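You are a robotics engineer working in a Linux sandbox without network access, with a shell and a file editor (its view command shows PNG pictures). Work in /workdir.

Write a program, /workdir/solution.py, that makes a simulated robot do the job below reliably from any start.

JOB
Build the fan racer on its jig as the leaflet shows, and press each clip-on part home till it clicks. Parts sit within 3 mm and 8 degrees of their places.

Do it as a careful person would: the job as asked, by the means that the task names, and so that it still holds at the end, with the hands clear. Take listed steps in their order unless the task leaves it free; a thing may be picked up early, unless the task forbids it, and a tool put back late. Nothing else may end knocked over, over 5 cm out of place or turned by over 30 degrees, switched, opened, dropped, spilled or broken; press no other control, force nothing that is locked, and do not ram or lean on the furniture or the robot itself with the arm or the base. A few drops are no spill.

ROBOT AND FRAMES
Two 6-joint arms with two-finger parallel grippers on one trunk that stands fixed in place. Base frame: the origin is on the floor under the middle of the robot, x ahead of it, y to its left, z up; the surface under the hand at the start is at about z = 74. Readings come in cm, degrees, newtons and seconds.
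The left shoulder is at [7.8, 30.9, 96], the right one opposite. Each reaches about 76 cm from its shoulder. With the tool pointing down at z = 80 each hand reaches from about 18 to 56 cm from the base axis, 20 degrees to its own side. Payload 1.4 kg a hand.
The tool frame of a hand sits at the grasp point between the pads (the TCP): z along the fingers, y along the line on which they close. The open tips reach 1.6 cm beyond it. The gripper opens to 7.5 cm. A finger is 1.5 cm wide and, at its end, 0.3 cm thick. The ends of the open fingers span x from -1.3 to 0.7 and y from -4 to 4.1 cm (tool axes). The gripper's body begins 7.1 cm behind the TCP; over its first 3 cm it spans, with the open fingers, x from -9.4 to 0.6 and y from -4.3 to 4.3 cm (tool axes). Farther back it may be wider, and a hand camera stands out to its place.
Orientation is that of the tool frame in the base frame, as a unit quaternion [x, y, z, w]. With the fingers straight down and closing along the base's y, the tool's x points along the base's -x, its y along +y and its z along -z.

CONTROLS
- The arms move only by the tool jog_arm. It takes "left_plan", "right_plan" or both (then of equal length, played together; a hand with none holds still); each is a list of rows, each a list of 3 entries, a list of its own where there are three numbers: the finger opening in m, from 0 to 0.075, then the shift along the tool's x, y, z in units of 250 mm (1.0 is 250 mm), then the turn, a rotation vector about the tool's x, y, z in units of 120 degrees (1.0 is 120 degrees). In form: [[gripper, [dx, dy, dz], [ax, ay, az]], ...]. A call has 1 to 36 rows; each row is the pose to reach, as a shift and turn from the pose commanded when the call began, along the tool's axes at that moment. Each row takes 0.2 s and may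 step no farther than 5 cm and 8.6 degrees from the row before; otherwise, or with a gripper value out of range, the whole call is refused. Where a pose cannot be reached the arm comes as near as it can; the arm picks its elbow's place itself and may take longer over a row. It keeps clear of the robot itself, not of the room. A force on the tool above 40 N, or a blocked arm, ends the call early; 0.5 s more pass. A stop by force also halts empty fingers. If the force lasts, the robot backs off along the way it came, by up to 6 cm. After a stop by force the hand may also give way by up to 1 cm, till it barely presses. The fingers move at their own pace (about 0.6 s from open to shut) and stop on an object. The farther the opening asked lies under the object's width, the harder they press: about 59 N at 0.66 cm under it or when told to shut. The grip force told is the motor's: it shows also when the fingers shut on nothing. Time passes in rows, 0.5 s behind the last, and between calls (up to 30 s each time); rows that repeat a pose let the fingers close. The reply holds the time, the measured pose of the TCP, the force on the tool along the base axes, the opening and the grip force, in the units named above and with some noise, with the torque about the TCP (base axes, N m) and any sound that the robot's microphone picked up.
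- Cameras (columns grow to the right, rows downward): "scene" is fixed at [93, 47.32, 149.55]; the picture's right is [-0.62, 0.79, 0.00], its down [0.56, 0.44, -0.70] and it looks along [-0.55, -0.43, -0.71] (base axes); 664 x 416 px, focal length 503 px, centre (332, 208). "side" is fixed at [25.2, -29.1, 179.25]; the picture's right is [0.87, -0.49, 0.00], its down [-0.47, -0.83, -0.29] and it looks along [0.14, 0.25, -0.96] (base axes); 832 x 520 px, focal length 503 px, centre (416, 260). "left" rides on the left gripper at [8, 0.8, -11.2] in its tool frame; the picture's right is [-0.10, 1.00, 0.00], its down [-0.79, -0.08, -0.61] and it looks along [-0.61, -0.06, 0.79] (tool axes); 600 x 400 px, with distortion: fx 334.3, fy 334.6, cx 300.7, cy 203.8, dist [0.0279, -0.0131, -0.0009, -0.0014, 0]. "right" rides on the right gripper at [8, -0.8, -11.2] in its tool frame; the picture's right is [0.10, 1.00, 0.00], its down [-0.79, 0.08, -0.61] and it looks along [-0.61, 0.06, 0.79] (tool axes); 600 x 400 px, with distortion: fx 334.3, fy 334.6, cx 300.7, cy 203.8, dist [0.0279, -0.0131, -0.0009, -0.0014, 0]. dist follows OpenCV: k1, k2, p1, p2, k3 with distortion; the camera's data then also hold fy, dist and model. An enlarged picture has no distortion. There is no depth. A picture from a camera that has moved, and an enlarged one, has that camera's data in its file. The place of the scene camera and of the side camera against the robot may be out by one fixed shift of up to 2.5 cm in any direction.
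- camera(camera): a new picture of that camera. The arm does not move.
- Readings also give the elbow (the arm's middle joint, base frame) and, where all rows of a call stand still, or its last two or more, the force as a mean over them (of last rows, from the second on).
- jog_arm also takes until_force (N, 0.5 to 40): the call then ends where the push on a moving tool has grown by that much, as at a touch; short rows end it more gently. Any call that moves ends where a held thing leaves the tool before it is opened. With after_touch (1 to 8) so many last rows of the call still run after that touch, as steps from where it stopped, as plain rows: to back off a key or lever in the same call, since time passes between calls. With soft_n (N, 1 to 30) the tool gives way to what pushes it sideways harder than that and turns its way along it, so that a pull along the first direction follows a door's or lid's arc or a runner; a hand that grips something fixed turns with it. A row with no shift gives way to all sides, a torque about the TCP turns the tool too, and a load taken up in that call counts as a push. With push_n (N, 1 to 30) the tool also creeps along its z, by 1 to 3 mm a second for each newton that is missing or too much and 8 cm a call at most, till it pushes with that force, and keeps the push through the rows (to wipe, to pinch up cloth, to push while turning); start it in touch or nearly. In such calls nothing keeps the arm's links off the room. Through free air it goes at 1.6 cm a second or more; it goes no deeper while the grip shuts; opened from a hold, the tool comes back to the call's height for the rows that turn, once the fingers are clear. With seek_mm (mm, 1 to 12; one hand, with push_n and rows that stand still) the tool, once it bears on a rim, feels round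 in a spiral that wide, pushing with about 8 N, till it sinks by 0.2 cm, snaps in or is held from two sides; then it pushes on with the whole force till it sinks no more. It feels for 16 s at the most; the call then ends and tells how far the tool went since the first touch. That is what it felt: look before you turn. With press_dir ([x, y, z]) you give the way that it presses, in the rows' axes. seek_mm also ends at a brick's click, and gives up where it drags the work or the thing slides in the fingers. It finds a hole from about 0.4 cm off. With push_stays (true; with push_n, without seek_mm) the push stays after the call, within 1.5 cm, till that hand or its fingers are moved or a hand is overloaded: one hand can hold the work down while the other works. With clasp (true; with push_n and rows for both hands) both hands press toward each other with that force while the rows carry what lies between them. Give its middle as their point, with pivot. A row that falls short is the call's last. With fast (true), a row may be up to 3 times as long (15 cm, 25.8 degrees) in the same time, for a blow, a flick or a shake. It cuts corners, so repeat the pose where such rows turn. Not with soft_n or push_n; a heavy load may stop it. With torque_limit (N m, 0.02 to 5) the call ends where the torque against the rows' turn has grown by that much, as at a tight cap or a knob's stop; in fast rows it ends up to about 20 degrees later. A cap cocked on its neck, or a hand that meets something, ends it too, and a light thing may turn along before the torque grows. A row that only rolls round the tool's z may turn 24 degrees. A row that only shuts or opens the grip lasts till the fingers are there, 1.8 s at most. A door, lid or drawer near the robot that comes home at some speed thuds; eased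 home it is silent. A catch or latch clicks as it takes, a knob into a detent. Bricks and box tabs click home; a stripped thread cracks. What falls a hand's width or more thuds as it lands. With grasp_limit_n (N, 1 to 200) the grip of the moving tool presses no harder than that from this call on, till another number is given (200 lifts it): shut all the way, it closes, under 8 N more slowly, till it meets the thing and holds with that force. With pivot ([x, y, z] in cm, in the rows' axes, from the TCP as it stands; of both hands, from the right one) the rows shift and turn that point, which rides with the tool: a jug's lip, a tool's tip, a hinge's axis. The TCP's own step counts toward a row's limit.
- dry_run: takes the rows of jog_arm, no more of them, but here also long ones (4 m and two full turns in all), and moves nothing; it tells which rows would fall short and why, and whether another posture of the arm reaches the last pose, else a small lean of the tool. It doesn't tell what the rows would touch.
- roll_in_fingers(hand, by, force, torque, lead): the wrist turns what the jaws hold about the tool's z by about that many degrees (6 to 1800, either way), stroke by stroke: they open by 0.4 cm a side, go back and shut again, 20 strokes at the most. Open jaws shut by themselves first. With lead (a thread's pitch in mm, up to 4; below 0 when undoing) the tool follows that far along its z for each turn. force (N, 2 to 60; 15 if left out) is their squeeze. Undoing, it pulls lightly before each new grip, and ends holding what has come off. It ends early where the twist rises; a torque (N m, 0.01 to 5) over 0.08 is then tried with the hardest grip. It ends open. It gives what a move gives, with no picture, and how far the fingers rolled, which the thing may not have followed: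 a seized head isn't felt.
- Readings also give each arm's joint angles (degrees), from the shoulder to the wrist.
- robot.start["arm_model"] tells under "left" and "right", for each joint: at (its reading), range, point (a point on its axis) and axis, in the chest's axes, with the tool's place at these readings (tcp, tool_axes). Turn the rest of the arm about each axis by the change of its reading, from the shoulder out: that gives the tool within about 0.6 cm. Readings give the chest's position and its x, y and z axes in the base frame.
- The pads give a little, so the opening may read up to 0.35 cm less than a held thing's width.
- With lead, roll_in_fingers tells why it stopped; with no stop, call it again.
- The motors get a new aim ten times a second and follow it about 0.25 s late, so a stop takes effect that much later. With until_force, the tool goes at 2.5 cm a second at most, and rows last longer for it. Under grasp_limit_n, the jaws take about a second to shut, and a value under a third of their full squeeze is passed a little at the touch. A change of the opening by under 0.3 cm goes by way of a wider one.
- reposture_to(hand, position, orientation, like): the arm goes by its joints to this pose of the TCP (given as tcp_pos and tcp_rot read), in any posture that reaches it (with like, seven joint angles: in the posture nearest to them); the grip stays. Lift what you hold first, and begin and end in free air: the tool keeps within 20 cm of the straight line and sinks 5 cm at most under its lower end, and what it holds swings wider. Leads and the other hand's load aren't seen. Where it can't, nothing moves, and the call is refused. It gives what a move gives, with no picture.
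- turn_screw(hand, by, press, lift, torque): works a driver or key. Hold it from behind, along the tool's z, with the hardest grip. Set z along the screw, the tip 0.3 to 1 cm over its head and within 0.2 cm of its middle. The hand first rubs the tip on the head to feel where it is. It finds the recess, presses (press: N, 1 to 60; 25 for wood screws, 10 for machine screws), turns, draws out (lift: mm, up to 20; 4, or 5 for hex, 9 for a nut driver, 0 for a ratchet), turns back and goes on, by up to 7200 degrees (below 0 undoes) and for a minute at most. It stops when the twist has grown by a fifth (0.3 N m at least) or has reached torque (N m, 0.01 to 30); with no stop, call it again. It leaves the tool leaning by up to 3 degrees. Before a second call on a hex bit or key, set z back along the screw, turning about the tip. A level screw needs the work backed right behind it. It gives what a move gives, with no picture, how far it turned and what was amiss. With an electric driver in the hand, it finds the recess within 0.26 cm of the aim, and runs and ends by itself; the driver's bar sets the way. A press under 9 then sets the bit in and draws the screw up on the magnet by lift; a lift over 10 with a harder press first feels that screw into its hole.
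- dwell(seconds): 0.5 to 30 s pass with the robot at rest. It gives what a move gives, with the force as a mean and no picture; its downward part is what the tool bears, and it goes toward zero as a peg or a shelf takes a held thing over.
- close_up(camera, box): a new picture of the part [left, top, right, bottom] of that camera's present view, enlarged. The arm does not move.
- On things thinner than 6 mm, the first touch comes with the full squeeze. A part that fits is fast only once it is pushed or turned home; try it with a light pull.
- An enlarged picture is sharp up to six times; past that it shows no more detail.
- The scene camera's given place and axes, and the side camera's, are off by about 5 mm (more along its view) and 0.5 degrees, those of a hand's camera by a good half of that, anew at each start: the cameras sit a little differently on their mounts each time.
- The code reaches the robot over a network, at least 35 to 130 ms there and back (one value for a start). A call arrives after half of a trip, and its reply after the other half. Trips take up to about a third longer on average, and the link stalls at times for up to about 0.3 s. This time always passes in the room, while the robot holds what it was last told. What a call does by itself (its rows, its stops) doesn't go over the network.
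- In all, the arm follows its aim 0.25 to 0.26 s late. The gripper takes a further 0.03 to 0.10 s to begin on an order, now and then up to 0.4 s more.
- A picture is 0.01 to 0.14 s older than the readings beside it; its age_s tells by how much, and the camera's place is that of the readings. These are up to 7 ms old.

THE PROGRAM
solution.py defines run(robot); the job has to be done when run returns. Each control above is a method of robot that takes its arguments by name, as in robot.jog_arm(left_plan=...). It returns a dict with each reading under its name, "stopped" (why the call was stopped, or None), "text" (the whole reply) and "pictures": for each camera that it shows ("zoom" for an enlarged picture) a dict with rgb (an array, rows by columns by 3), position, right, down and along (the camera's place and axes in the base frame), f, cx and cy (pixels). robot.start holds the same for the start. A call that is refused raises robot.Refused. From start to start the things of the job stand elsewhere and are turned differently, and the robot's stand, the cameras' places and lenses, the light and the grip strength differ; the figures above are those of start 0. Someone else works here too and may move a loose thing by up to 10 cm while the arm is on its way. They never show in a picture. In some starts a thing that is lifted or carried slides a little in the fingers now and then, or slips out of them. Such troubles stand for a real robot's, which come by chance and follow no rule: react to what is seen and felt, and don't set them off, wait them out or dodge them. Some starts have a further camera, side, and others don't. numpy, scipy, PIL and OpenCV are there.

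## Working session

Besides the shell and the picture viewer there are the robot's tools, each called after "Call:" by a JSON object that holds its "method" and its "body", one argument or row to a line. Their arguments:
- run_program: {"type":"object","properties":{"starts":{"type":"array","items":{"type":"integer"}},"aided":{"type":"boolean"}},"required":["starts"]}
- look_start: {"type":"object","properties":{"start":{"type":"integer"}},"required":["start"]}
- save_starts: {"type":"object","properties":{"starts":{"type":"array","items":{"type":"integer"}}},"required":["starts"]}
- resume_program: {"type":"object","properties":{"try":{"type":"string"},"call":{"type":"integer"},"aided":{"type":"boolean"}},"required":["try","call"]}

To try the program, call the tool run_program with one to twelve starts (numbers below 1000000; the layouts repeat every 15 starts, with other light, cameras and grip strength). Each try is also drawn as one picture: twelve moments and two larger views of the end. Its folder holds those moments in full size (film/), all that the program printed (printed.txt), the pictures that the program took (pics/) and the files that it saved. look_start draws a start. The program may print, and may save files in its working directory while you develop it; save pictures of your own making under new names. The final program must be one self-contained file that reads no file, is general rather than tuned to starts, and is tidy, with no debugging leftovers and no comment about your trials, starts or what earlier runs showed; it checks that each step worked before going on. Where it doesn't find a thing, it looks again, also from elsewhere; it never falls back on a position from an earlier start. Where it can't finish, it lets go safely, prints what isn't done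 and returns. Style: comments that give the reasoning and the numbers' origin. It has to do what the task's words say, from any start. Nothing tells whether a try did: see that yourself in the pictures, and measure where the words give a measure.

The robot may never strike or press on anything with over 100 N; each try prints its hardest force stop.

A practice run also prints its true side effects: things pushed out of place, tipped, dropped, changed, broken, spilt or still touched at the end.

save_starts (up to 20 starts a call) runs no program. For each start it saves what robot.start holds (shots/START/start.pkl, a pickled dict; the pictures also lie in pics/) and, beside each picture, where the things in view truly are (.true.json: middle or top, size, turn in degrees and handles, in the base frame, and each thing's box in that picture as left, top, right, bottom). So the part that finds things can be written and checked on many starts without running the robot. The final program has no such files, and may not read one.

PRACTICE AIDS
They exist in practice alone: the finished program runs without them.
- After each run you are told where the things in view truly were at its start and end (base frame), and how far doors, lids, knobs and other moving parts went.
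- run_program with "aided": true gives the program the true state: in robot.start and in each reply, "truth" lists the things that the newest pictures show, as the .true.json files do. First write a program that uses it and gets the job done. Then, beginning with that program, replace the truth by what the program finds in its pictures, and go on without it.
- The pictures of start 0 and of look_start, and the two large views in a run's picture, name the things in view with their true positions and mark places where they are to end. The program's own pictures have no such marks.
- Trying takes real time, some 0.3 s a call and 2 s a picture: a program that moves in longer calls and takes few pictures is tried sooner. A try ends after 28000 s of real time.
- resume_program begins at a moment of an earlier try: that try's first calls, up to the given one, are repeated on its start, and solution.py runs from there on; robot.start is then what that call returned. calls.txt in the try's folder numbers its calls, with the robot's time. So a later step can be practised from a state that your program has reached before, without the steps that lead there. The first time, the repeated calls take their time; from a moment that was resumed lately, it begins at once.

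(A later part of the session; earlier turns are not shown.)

```bash
cd /workdir && wc -l src/*.py && cat dev/mk.sh
```

```text
   227 src/a_geo.py
   187 src/b_models.py
    76 src/b_parts.py
   355 src/c_fit.py
   256 src/d_arm.py
   331 src/e_plan.py
   277 src/f_find.py
   387 src/g_bench.py
   311 src/h_job.py
   241 src/i_run.py
  2648 total
#!/bin/sh
cd /workdir; cat src/*.py "$@" > solution.py; python3 -m py_compile solution.py
```

```bash
cd /workdir && cat src/a_geo.py src/b_parts.py
```

```text
import time  #D
from contextlib import contextmanager, suppress
from functools import cache, cached_property
from itertools import product
from types import SimpleNamespace

import cv2
import numpy as np
from scipy.spatial import ConvexHull
from scipy.spatial.transform import Rotation

# ---------------------------------------------------------------------------------------------
# Geometry. Lengths are in cm, poses are 4 x 4 matrices.
# ---------------------------------------------------------------------------------------------
EX, EY, EZ = np.eye(3)
rad, deg = np.radians, np.degrees
norm = np.linalg.norm


def unit(v):
    v = np.asarray(v, float)
    return v / np.maximum(norm(v, axis=-1, keepdims=True), 1e-12)


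def rotv(v):
    """The rotation matrix of a rotation vector (radians)."""
    return cv2.Rodrigues(np.asarray(v, float))[0]


def logr(R):
    """The rotation vector of a rotation matrix."""
    return Rotation.from_matrix(R[:3, :3]).as_rotvec()


def pose(R=None, p=(0, 0, 0)):
    T = np.eye(4)
    if R is not None:
        T[:3, :3] = R
    T[:3, 3] = p
    return T


def shift(x, y, z):
    return pose(None, (x, y, z))


def turn(axis, degrees):
    return pose(rotv(unit(axis) * rad(degrees)))


def inv(T):
    return pose(T[:3, :3].T, -T[:3, :3].T @ T[:3, 3])


def apply(T, points):
    return np.asarray(points, float) @ T[:3, :3].T + T[:3, 3]


def moved(T, v):
    """T shifted by v along the outer axes."""
    return pose(T[:3, :3], T[:3, 3] + v)


def nudged(T, twist):
    """T turned about its own origin by twist[:3] and shifted by twist[3:], in the outer axes."""
    return pose(rotv(twist[:3]) @ T[:3, :3], T[:3, 3] + twist[3:])


def gap(A, B):
    """The twist that nudges B to A."""
    return np.r_[logr(A[:3, :3] @ B[:3, :3].T), A[:3, 3] - B[:3, 3]]


def apart(A, B):
    """How far two poses differ, in cm and degrees."""
    g = gap(A, B)
    return norm(g[3:]), deg(norm(g[:3]))


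def skew(v):
    return np.array([[0, -v[2], v[1]], [v[2], 0, -v[0]], [-v[1], v[0], 0]])


def aligning(a, b):
    """The least rotation that takes the direction a to the direction b."""
    c = np.cross(a, b)
    if norm(c) < 1e-9 and np.dot(a, b) < 0:
        return rotv(unit(np.cross(a, [0.31, 0.55, 0.77])) * np.pi)
    return rotv(unit(c) * np.arctan2(norm(c), np.dot(a, b)))


def directions(count):
    """Evenly spread directions: a spiral that goes on by the golden angle."""
    z, angle = np.linspace(-1, 1, 2 * count + 1)[1::2], 2.39996 * np.arange(count)
    return np.c_[np.sqrt(1 - z * z) * np.cos(angle), np.sqrt(1 - z * z) * np.sin(angle), z]


ALL_ROUND = directions(64)


class Piece:
    """A convex solid of one paint: the hull of some points, grown by a rounding radius. A smooth one
    stands for a curved surface and shows no creases."""

    def __init__(self, points, paint, rounding=0.0, trust=1.0, smooth=False):
        points = np.asarray(points, float)
        hull = ConvexHull(points)
        same = np.abs(hull.equations[:, None] - hull.equations[None]).max(2) < 1e-5
        firsts, face = np.unique(same.argmax(1), return_inverse=True)
        self.normals = hull.equations[firsts, :3]
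        self.levels = rounding - hull.equations[firsts, 3]
        edges = [(*np.delete(hull.simplices[i], k), face[i], face[j])
                 for i, others in enumerate(hull.neighbors) for k, j in enumerate(others)
                 if i < j and face[i] != face[j]]
        edges = np.array(edges)
        self.ends = points[edges[:, :2]]
        self.sides = edges[:, 2:]
        self.corners = points[hull.vertices]
        self.middle = (self.corners.min(0) + self.corners.max(0)) / 2
        self.radius = norm(self.corners - self.middle, axis=1).max() + 1.8 * rounding
        self.paint, self.rounding, self.trust, self.smooth = paint, rounding, trust, smooth


def box(xs, ys, zs, paint, rounding=0.0, trust=1.0):
    spans = [(min(s) + rounding, max(s) - rounding) for s in (xs, ys, zs)]
    return Piece(list(product(*spans)), paint, rounding, trust)


def slab(half_x, half_y, corner, zs, paint, rounding=0.0, at=(0, 0), facets=3):
    """An upright block whose plan has round corners."""
    arc = rad(np.linspace(0, 90, facets + 1))
    plan = [(sx * (half_x - corner + (corner - rounding) * np.cos(a)) + at[0],
             sy * (half_y - corner + (corner - rounding) * np.sin(a)) + at[1])
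            for a in arc for sx in (-1, 1) for sy in (-1, 1)]
    return Piece([(x, y, z) for x, y in plan for z in (zs[0] + rounding, zs[1] - rounding)], paint, rounding)


def lathe(profile, axis, at, paint, facets=20, trust=1.0, smooth=False):
    """A convex solid of revolution from (height, radius) pairs along the axis with that number."""
    arc = np.arange(facets) * 2 * np.pi / facets
    fair = 2 / (1 + np.cos(np.pi / facets))     # so that the facets lie as far in as the corners lie out
    points = [(h, r * fair * np.cos(a), r * fair * np.sin(a)) for h, r in profile for a in arc]
    return Piece(np.roll(points, axis, axis=1) + at, paint, trust=trust, smooth=smooth)


def prism(outline, axis, span, paint, rounding=0.0, trust=1.0):
    """An outline in the two other axes (in their natural order), drawn out along the axis with that number."""
    return Piece([np.insert(np.array(p, float), axis, h) for p in outline for h in span], paint, rounding, trust)


class Shape(list):
    """The pieces that make up one thing."""

    def __init__(self, pieces):
        super().__init__(pieces)
        self.middles, self.radii = np.array([p.middle for p in self]), np.array([p.radius for p in self])
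        corners = np.vstack([p.corners + p.rounding * np.sign(p.corners - p.middle) for p in self])
        self.hull = corners[ConvexHull(corners).vertices]
        self.middle = (corners.min(0) + corners.max(0)) / 2
        self.radius = norm(corners - self.middle, axis=1).max()

    @cached_property
    def skin(self):
        """Its surface in some 200 patches: their middles, their paints, and the area that each shows to each of ALL_ROUND."""
        line = np.linspace(-self.radius, self.radius, 36)
        grid = np.array(list(product(line, line, [0])))
        hits = []
        for k, direction in enumerate(ALL_ROUND):
            rays = unit(grid @ (aligning(EZ, direction) @ rotv(k * EZ)).T - 100 * direction)
            reach, who, paint, normal = cast(self.middle + 100 * direction, rays, [(self, np.eye(4))])
            hits.append(np.c_[self.middle + 100 * direction + rays * reach[:, None], normal, paint, np.full(len(rays), k)][who == 0])
        hits = np.vstack(hits)
        for size in 0.3 * 1.15 ** np.arange(16):
            keys = np.c_[np.floor(hits[:, :3] / size), np.abs(hits[:, 3:6]).argmax(1), hits[:, 6]] @ 100.0 ** np.arange(5)
            _, first, patch, counts = np.unique(keys, return_index=True, return_inverse=True, return_counts=True)
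            if len(first) < 220:
                break
        middles = np.array([np.bincount(patch, c) for c in hits.T[:3]]).T / counts[:, None]
        areas = np.zeros((len(ALL_ROUND), len(first)), np.float32)
        np.add.at(areas, (hits[:, 7].astype(int), patch), (line[1] - line[0]) ** 2)
        return middles.astype(np.float32), hits[first, 6].astype(int), areas


def toward(rays, middles, radii):
    """Which rays from the origin pass through which spheres."""
    clear = (middles ** 2).sum(-1) - radii ** 2
    return (rays @ middles.T > np.sqrt(np.maximum(clear, 0))) | (clear < 0)


def cast(origin, rays, solids):
    """What each ray meets first among solids, a list of (shape, pose): its range, the solid's
    number (-1 for none), the piece's paint and the normal there."""
    n = len(rays)
    reach, who = np.full(n, 1e4), np.full(n, -1)
    paint, normal = np.full(n, -1), np.zeros((n, 3))
    for number, (shape, T) in enumerate(solids):
        some = np.flatnonzero(toward(rays, apply(T, shape.middle) - origin, shape.radius))
        if not len(some):
            continue
        o, d = (origin - T[:3, 3]) @ T[:3, :3], rays[some] @ T[:3, :3]
        near = toward(d, shape.middles - o, shape.radii)
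        for k in np.flatnonzero(near.any(0)):
            piece, which = shape[k], some[near[:, k]]
            slope = piece.normals @ d[near[:, k]].T
            t = (piece.levels - piece.normals @ o)[:, None] / np.where(np.abs(slope) < 1e-9, 1e-9, slope)
            entry = np.where(slope < 0, t, -1e9)
            first = entry.max(0)
            hit = (first < np.where(slope < 0, 1e9, t).min(0)) & (first > 0) & (first < reach[which])
            which = which[hit]
            reach[which], who[which], paint[which] = first[hit], number, piece.paint
            normal[which] = piece.normals[entry[:, hit].argmax(0)] @ T[:3, :3].T
    return reach, who, paint, normal


def skyline(pieces, T, xs, ys):
    """The height of the top of some pieces at the pose T over a grid; -inf beside them."""
    top = np.full((len(xs), len(ys)), -np.inf, np.float32)
    for piece in pieces:
        corners, normals = apply(T, piece.corners), piece.normals @ T[:3, :3].T
        rows, columns = (slice(*np.searchsorted(line, (c.min() - piece.rounding, c.max() + piece.rounding)))
                         for line, c in zip((xs, ys), corners.T))
        room = piece.levels + normals @ T[:3, 3] - xs[rows, None, None] * normals[:, 0] - ys[columns, None] * normals[:, 1]
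        upward = normals[:, 2] > -1e-6
        heights = room / np.where(upward, np.maximum(normals[:, 2], 1e-6), normals[:, 2])
        high, low = heights[..., upward].min(-1), heights[..., ~upward].max(-1)
        top[rows, columns] = np.maximum(top[rows, columns], np.where(low <= high, high, -np.inf))
    return top


def across(axis, low, high=None, slack=0.035, dislike=0):
    """A pair of faces to pinch: a frame whose z is the axis across them, their heights in it, how far
    a spot may lie from these to count as a part of them, and what speaks against them."""
    return pose(aligning(unit(axis), EZ)), low, -low if high is None else high, slack, dislike


def turns(axis, count):
    return np.array([turn(axis, 360 * k / count) for k in range(count)])


class Kind:
    """What is to be known about one kind of part.

    pinches: its pairs of faces; alike: the turns that leave it looking the same; lead: how far over its
    seat it first meets the car; axis: the one that it is round about; spins: the turns that its seat leaves
    free; drop: how far over its seat it may be let go; snug: the force along its x that slides it off the
    rim of its bay and against the other wall; host: the part that it sits on; tabs: how much of its
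    width a finger may slip past."""

    def __init__(self, paint, pinches, alike=turns(EZ, 2), lead=0.8, clips=True, axis=None, spins=None, drop=0.0, snug=0,
                 host=None, tabs=0.0):
        self.paint, self.pinches, self.alike, self.lead, self.clips, self.axis = paint, pinches, alike, lead, clips, axis
        self.spins, self.drop, self.snug, self.host, self.tabs = alike if spins is None else spins, drop, snug, host, tabs

    def righted(self, T):
        """A round part's pose, rolled till its z is uppermost."""
        if self.axis is None or self.axis[2]:
            return T
        up = T[2, :3] - self.axis * (T[2, :3] @ self.axis)
        return T @ turn(self.axis, deg(np.arctan2(np.cross(EZ, up) @ self.axis, up[2])))

    def rolled_as(self, T, other):
        """A round part's pose, rolled as it is in another one; the pictures don't tell."""
        return T if self.axis is None else pose(aligning(other[:3, :3] @ self.axis, T[:3, :3] @ self.axis) @ other[:3, :3], T[:3, 3])

    def off(self, A, B):
        """How far the pose A is from the nearest look-alike of B, in cm and degrees."""
        between = (inv(A) @ B @ self.alike)[:, :3, :3]
        cosine = (np.trace(between, axis1=1, axis2=2) - 1) / 2 if self.axis is None else between @ self.axis @ self.axis
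        return norm(A[:3, 3] - B[:3, 3]), deg(np.arccos(np.clip(cosine.max(), -1, 1)))

    def same(self, A, B):
        cm, degrees = self.off(A, B)
        return cm < 0.6 and degrees < 25


AS_IT_IS = turns(EZ, 1)
ROLLED = np.array([yaw @ turn(EY, roll) for yaw in turns(EZ, 2) for roll in (0, -20, 20, -40, 40)])
KINDS = dict(
    wheels=Kind(BLACK, [across(EX, -WHEEL)], ROLLED, 0.75, clips=False, axis=EY),
    keeper=Kind(BLUE, [across(EX, -1.395), across(EY, -1.4), across(EZ, 0, 1.49)]),
    battery=Kind(PRINT, [across(EX, -2.43, 2.44, dislike=1), across(EY, -1.32), across(EZ, 0, 1.68)], AS_IT_IS, 0.7,
                 clips=False, drop=0.2, snug=-8),
    jumper=Kind(RED, [across(EX, -0.7), across(EY, -1.3), across(EZ, 0, 1.97)]),
    strap=Kind(BLACK, [across(EX, -0.8), across(EY, -2.41)]),
    bumper=Kind(ORANGE, [across(EX, -1.2), across(EY, -2.89), across(EZ, 0, 1.25)]),
    lamp=Kind(YELLOW, [across(EX, -0.75, slack=0.05)], turns(EZ, 20), 0.75, axis=EZ, host="bumper"),
    pylon=Kind(ORANGE, [across(EX, -2.26), across(EY, -2.1), across(EX, -1.8), across(EY, -1.29)], AS_IT_IS),
    motor=Kind(STEEL, [across(EY, -MOTOR_RADIUS), across(EX, -2.48, 1.885, dislike=3)], AS_IT_IS, 1.0,
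               clips=False, axis=EX, drop=0.3, snug=3, host="pylon", tabs=0.6),
    clamp=Kind(BLUE, [across(EX, -0.9), across(EY, -2.1)], drop=0.35, host="pylon"),
    propeller=Kind(PINK, [], turns(EZ, 3), 1.0, spins=turns(EZ, 36), host="pylon"),
    fin=Kind(ORANGE, [across(EX, -1.06), across(EY, -0.1), across(EY, -0.8), across(EX, -0.9, 2.38)], AS_IT_IS),
    guard=Kind(BLACK, [across(EX, -0.59)], AS_IT_IS))

# The leaflet's steps in their order: each part with its seat on the chassis. The far lamp goes on before
# the near one, over which the fingers pass, and the fin before the guard, which would be in their way.
STEPS = [("wheels", shift(AXLES[0], 0, 0.6)), ("wheels", shift(AXLES[1], 0, 0.6)),
         ("keeper", shift(AXLES[0], 0, 0)), ("keeper", shift(AXLES[1], 0, 0)),
         ("battery", shift(-4.52, 0, 0)), ("jumper", shift(-0.7, 0, 0)), ("strap", shift(-4.5, 0, 0)),
         ("bumper", shift(-12.4, 0, 0)), ("lamp", shift(-12.4, 1.9, 1.25)), ("lamp", shift(-12.4, -1.9, 1.25)),
         ("pylon", shift(5.6, 0, 0)), ("motor", shift(5.6, 0, 3.0 + MOTOR_RADIUS)), ("clamp", shift(5.6, 0, 3.23)),
         ("propeller", shift(7.95, 0, 3.0 + MOTOR_RADIUS) @ turn(EY, 90)),
         ("fin", shift(11.85, 0, 0)), ("guard", shift(10, 0, 0))]
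```

```bash
cd /workdir && cat src/d_arm.py
```

```text
# ---------------------------------------------------------------------------------------------
# The arms. Their joints here are: azimuth, shoulder, elbow, wrist pitch, wrist side and roll (degrees).
# ---------------------------------------------------------------------------------------------
# The links' sizes follow from the robot's arm model. The limits keep some degrees from the joints' ends,
# and the elbow away from the stretched arm.
SIDES = dict(left=1, right=-1)
UPPER_ARM, FOREARM, CRANK, WRIST_LINK = 26.4, 25.224, 13.762, 7.4
WRIST_TO_TCP = np.array([4.4, 0, 16.63])
LOWEST, HIGHEST = np.array([-95, -40, 30, -85, -80, -114]), np.array([95, 110, 165, 85, 80, 114])
# Friction: a joint comes to rest this far behind its aim when it has turned down, or up (measured in free air).
LAG = np.array([[-0.22, -1.08, -0.55, -0.45, -0.41, -0.35], [0.25, 0.78, 0.68, 0.45, 0.41, 0.35]])
STIFFNESS = np.array([80, 80, 80, 10, 10, 10])      # N m per radian that a joint is held off its aim
WIDEST = 7.5


def shoulder_of(side):
    return np.array([6.0, 30.0 * SIDES[side], 96.0])


def forward(side, joints):
    """The tool's pose at some joint angles, and how it turns and shifts per degree of each."""
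    azimuth, shoulder, elbow, pitch, lean, roll = np.moveaxis(rad(joints), -1, 0)[..., None]
    out, across = np.cos(azimuth) * EX + np.sin(azimuth) * EY, np.cos(azimuth) * EY - np.sin(azimuth) * EX
    toward = lambda angle: np.sin(angle) * out + np.cos(angle) * EZ
    link = toward(shoulder + elbow + pitch)
    steps = [0 * out + shoulder_of(side), 2 * out, UPPER_ARM * toward(shoulder),
             FOREARM * toward(shoulder + elbow - rad(CRANK)), WRIST_LINK * link, 0 * out]
    hinges = np.cumsum(np.stack(steps, -2), -2)
    z, level = np.cos(lean) * link + np.sin(lean) * across, np.cross(across, link)
    x = np.cos(roll) * level + np.sin(roll) * np.cross(z, level)
    T = np.zeros(x.shape[:-1] + (4, 4)) + np.eye(4)
    T[..., :3, :3] = np.stack([x, np.cross(z, x), z], -1)
    T[..., :3, 3] = hinges[..., 5, :] + T[..., :3, :3] @ WRIST_TO_TCP
    axes = np.stack([0 * out + EZ, across, across, across, -level, z], -2)
    rates = np.concatenate([axes, np.cross(axes, T[..., None, :3, 3] - hinges)], -1)
    return T, rad(np.swapaxes(rates, -1, -2))


def inverse(side, T):
    """The joint angles for some tool poses; out of reach, the elbow comes out stretched."""
    x, z = T[..., :3, 0], T[..., :3, 2]
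    wrist = T[..., :3, 3] - T[..., :3, :3] @ WRIST_TO_TCP - shoulder_of(side)
    out = unit(wrist * (1, 1, 0))
    across = np.cross(EZ, out)
    dot = lambda a, b: (a * b).sum(-1)
    link = unit(z - dot(z, across)[..., None] * across)
    far, high = dot(wrist - WRIST_LINK * link, out) - 2, (wrist - WRIST_LINK * link)[..., 2]
    bend = np.arccos(np.clip((far ** 2 + high ** 2 - UPPER_ARM ** 2 - FOREARM ** 2) / (2 * UPPER_ARM * FOREARM), -1, 1))
    shoulder = np.arctan2(far, high) - np.arctan2(FOREARM * np.sin(bend), UPPER_ARM + FOREARM * np.cos(bend))
    elbow, level = bend + rad(CRANK), np.cross(across, link)
    pitch = np.arctan2(dot(link, out), link[..., 2]) % (2 * np.pi) - shoulder - elbow
    return deg(np.stack([np.arctan2(out[..., 1], out[..., 0]), shoulder, elbow, pitch, np.arcsin(np.clip(dot(z, across), -1, 1)),
                         np.arctan2(dot(x, np.cross(z, level)), dot(x, level))], -1))


def leeway(joints):
    """How many degrees the joint that is nearest to its limit has left."""
    return np.minimum(joints - LOWEST, HIGHEST - joints).min(-1)


class Flex:
    """How an arm's true pose differs from its readings, learnt by a Kalman filter from its camera.

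    Each joint is off by a constant, by its sag, by a gain, by the play in its gears and by a remainder
    that is forgotten as the arm moves on. The robot's place and the tool's mount are a little off too."""

    def __init__(self, side):
        self.side = side
        self.values = np.zeros(42)
        self.values[18:24] = (-0.15, 0, 0, 0, -0.1, -0.1)
        self.rest = np.array([0.1, 0.12, 0.15, 0.2, 0.2, 0.25])
        self.spread = np.diag(np.r_[[2] * 6, 0.01, [0.8] * 4, 0.01, [0.2] * 6, [0.06] * 6, self.rest,
                                    0.003, 0.003, 0.01, 1.5, 1.5, 0.7, [0.005] * 3, [0.3] * 3] ** 2)

    def features(self, joints, slack):
        levers = deg(forward(self.side, joints)[1][..., 5, :]) / (1, 50, 30, 15, 15, 15)
        terms = (1, levers, rad(joints - (0, 30, 90, 45, 0, 0)), slack, 1)
        return np.stack(np.broadcast_arrays(*terms), -2)

    def bend(self, joints, slack=0):
        return (self.features(joints, slack) * self.values[:30].reshape(5, 6)).sum(-2)

    @property
    def play(self):
        return self.values[18:24]

    def mounts(self):
        return nudged(np.eye(4), self.values[30:36]), nudged(np.eye(4), self.values[36:])

    def tool(self, angles):
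        """The tool's true pose at some true joint angles."""
        stand, mount = self.mounts()
        return stand @ forward(self.side, angles)[0] @ mount

    def angles(self, T):
        stand, mount = self.mounts()
        return inverse(self.side, inv(stand) @ T @ inv(mount))

    def slopes(self, joints, slack, point):
        """How a frame that rides on the tool at this point turns and shifts with each of the values."""
        T, rates = forward(self.side, joints + self.bend(joints, slack))
        carried = lambda arm: np.block([[np.eye(3), np.zeros((3, 3))], [-skew(arm), np.eye(3)]])
        arm = T[:3, :3] @ point
        by_joints = np.hstack([rates * row for row in self.features(joints, slack)])
        return carried(arm) @ np.c_[by_joints, carried(T[:3, 3]), np.kron(np.eye(2), T[:3, :3])]

    def forget(self, travel):
        """The remainder is new after some 25 degrees of travel."""
        kept = np.ones(42)
        kept[24:30] = np.exp(-travel / 25)
        self.values *= kept
        self.spread *= np.outer(kept, kept)
        self.spread[24:30, 24:30] += np.diag(self.rest ** 2 * (1 - kept[24:30] ** 2))

    def unsettle(self, degrees):
        self.spread[24:30, 24:30] += np.diag((self.rest / self.rest[0] * degrees) ** 2)

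    def learn(self, slopes, node):
        """Takes in what a fit has made of a node whose prior came from these slopes."""
        expected = slopes @ self.spread @ slopes.T
        gain = self.spread @ slopes.T @ np.linalg.inv(expected)
        self.values += gain @ gap(node.T, node.prior)
        self.spread -= gain @ (expected - node.spread) @ gain.T


class Arm:
    """One arm, steered by its true joint angles: the readings plus what Flex adds to them."""

    def __init__(self, robot, side):
        self.robot, self.side, self.flex = robot, side, Flex(side)
        self.opening, self.slack, self.aim = WIDEST, np.zeros(6), None
        self.joints = inverse(side, self.pose_in(robot.start))
        self.note(robot.start)
        self.eye_read = inv(self.pose_in(robot.start)) @ camera_pose(robot.start["pictures"][side])
        self.eye = self.eye_read.copy()

    def pose_in(self, reply):
        return pose(Rotation.from_quat(reply[f"{self.side}_tcp_rot"]).as_matrix(), reply[f"{self.side}_tcp_pos"])

    def note_pose(self, T):
        joints = inverse(self.side, T)
        self.slack = np.clip(self.slack + (joints - self.joints) / 0.15, -1, 1)     # the play is about 0.15 degrees each way
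        self.flex.forget(norm(joints - self.joints))
        self.joints = joints

    def note(self, reply):
        self.note_pose(self.pose_in(reply))
        self.width, self.force = reply[f"{self.side}_width"], np.array(reply[f"{self.side}_wrist_force"])
        self.reply = reply
        return reply

    @property
    def angles(self):
        return self.joints + self.flex.bend(self.joints, self.slack)

    @property
    def tool(self):
        return self.flex.tool(self.angles)

    def readings_for(self, angles):
        return angles - self.flex.bend(angles - self.flex.bend(angles))

    @property
    def astray(self):
        """Whether it has come to rest farther from its aim than friction accounts for."""
        return self.aim is None or np.abs(inverse(self.side, self.aim) - self.joints).max() > 4

    def regain_aim(self):
        """Rows count from the last aim, which a stop leaves unknown; a move to a given pose sets it anew."""
        self.aim = forward(self.side, self.joints)[0]
        with suppress(self.robot.refused):
            self.note(self.robot.reposture_to(hand=self.side, position=self.aim[:3, 3].tolist(),
                                              orientation=Rotation.from_matrix(self.aim[:3, :3]).as_quat().tolist()))

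    def send(self, aims, **options):
        """Plays some aims (poses as the arm reads them), cut into rows that are short enough."""
        rows, last = [], self.aim
        for aim in aims:
            step = gap(aim, last)
            count = int(max(norm(step[3:]) / 4.8, deg(norm(step[:3])) / 8.3)) + 1
            rows += [nudged(last, step * k / count) for k in range(1, count)] + [aim]
            last = aim
        for first in range(0, len(rows), 36):
            chunk = rows[first:first + 36]
            plan = [[self.opening / 100, (D[:3, 3] / 25).tolist(), (deg(logr(D)) / 120).tolist()] for D in inv(self.aim) @ chunk]
            self.aim = chunk[-1]
            self.note(self.robot.jog_arm(**{f"{self.side}_plan": plan}, **options))
            if self.reply["stopped"]:
                self.aim = None
                break
        return self.reply

    def aims_for(self, way):
        """The aims that take the joints along a way of true angles. A joint that is to move is aimed ahead
        by its friction and play; one that is to stay is aimed at the middle of its dead band."""
        aims, angles, slack = [], self.angles, self.slack
        for goal in way:
            heading = np.sign(goal - angles) * (np.abs(goal - angles) > 0.012)
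            angles, slack = np.where(heading, goal, angles), np.where(heading, heading, slack)
            joints = angles - self.flex.bend(self.readings_for(angles), slack)
            aims.append(joints + LAG.mean(0) + heading * (LAG[1] - LAG[0]) / 2)
        return list(forward(self.side, np.array(aims))[0])

    def follow(self, way, rest=0, **options):
        """The first row only takes up the dead bands; else the joints would start one after the other, and the tool swerve."""
        if self.aim is None:
            self.regain_aim()
        aims = self.aims_for([self.angles + np.clip(way[0] - self.angles, -0.015, 0.015), *way])
        return self.send(aims + aims[-1:] * rest, **options)

    def line_to(self, goal, step):
        """The true angles along the straight line to a pose, in steps that shrink toward its end."""
        start = self.tool
        twist = gap(goal, start)
        length, left = max(norm(twist[3:]), deg(norm(twist[:3])) / 3, 1e-6), [0.0]
        while left[0] + 1.5 * min(step, 0.25 + 0.7 * left[0]) < length:
            left.insert(0, left[0] + min(step, 0.25 + 0.7 * left[0]))
        return list(self.flex.angles(np.array([nudged(start, twist * (1 - d / length)) for d in left])))

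    def move(self, goal, step=2.5, **options):
        return self.follow(self.line_to(goal, step), **options)

    def settle(self, goal, back, within, point=(0, 0, TIP), tries=6):
        """Comes to a pose from the direction back, till a point on the tool is within so many cm of its
        place across that direction. The joints stick and slip, so each arrival differs by about a
        millimetre; coming anew leaves them all leaning the way on. The aim leads by little, as a miss that
        stays may be something in the way; and a part that has snapped in meanwhile isn't lifted again."""
        lead, snaps = np.zeros(3), self.robot.snaps
        for attempt in range(tries + 1):
            miss = apply(goal, point) - apply(self.tool, point)
            along = miss @ back
            off = norm(miss - along * back)
            if attempt == tries or self.robot.snaps > snaps or (off < within * (1 + 0.12 * attempt) and abs(along) < 0.15):
                return off
            lead += miss * (0.4 if attempt else 0)
            aside = lead - (lead @ back) * back
            lead = aside * min(0.15 / max(norm(aside), 1e-6), 1) + np.clip(lead @ back, -0.1, 0.4) * back
            self.follow(self.flex.angles(np.array([moved(goal, lead + back * d) for d in (0.5, 0.5, 0.25, 0)])))

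    def push(self, force, point, rows=2):
        """Bears on what the hand touches with a force that acts at a point. Each joint is aimed beyond where it
        is by its share of the load; an aim straight beyond the tool would make the soft wrist shove sideways."""
        if self.aim is None:
            self.regain_aim()
        load = np.r_[np.cross(point - self.tool[:3, 3], force), force] / 100
        lean, friction = deg(load @ deg(forward(self.side, self.angles)[1]) / STIFFNESS), (LAG[1] - LAG[0]) / 2
        aim = forward(self.side, self.joints + LAG.mean(0) + lean + np.clip(lean, -friction, friction))[0]
        return self.send([nudged(self.aim, gap(aim, self.aim) * k / rows) for k in range(1, rows + 1)])

    def grip(self, opening, **options):
        """Sets the fingers and waits for them."""
        self.opening = float(np.clip(opening, 0, WIDEST))
        if self.aim is None:
            self.regain_aim()
        return self.send([self.aim], **options)
```

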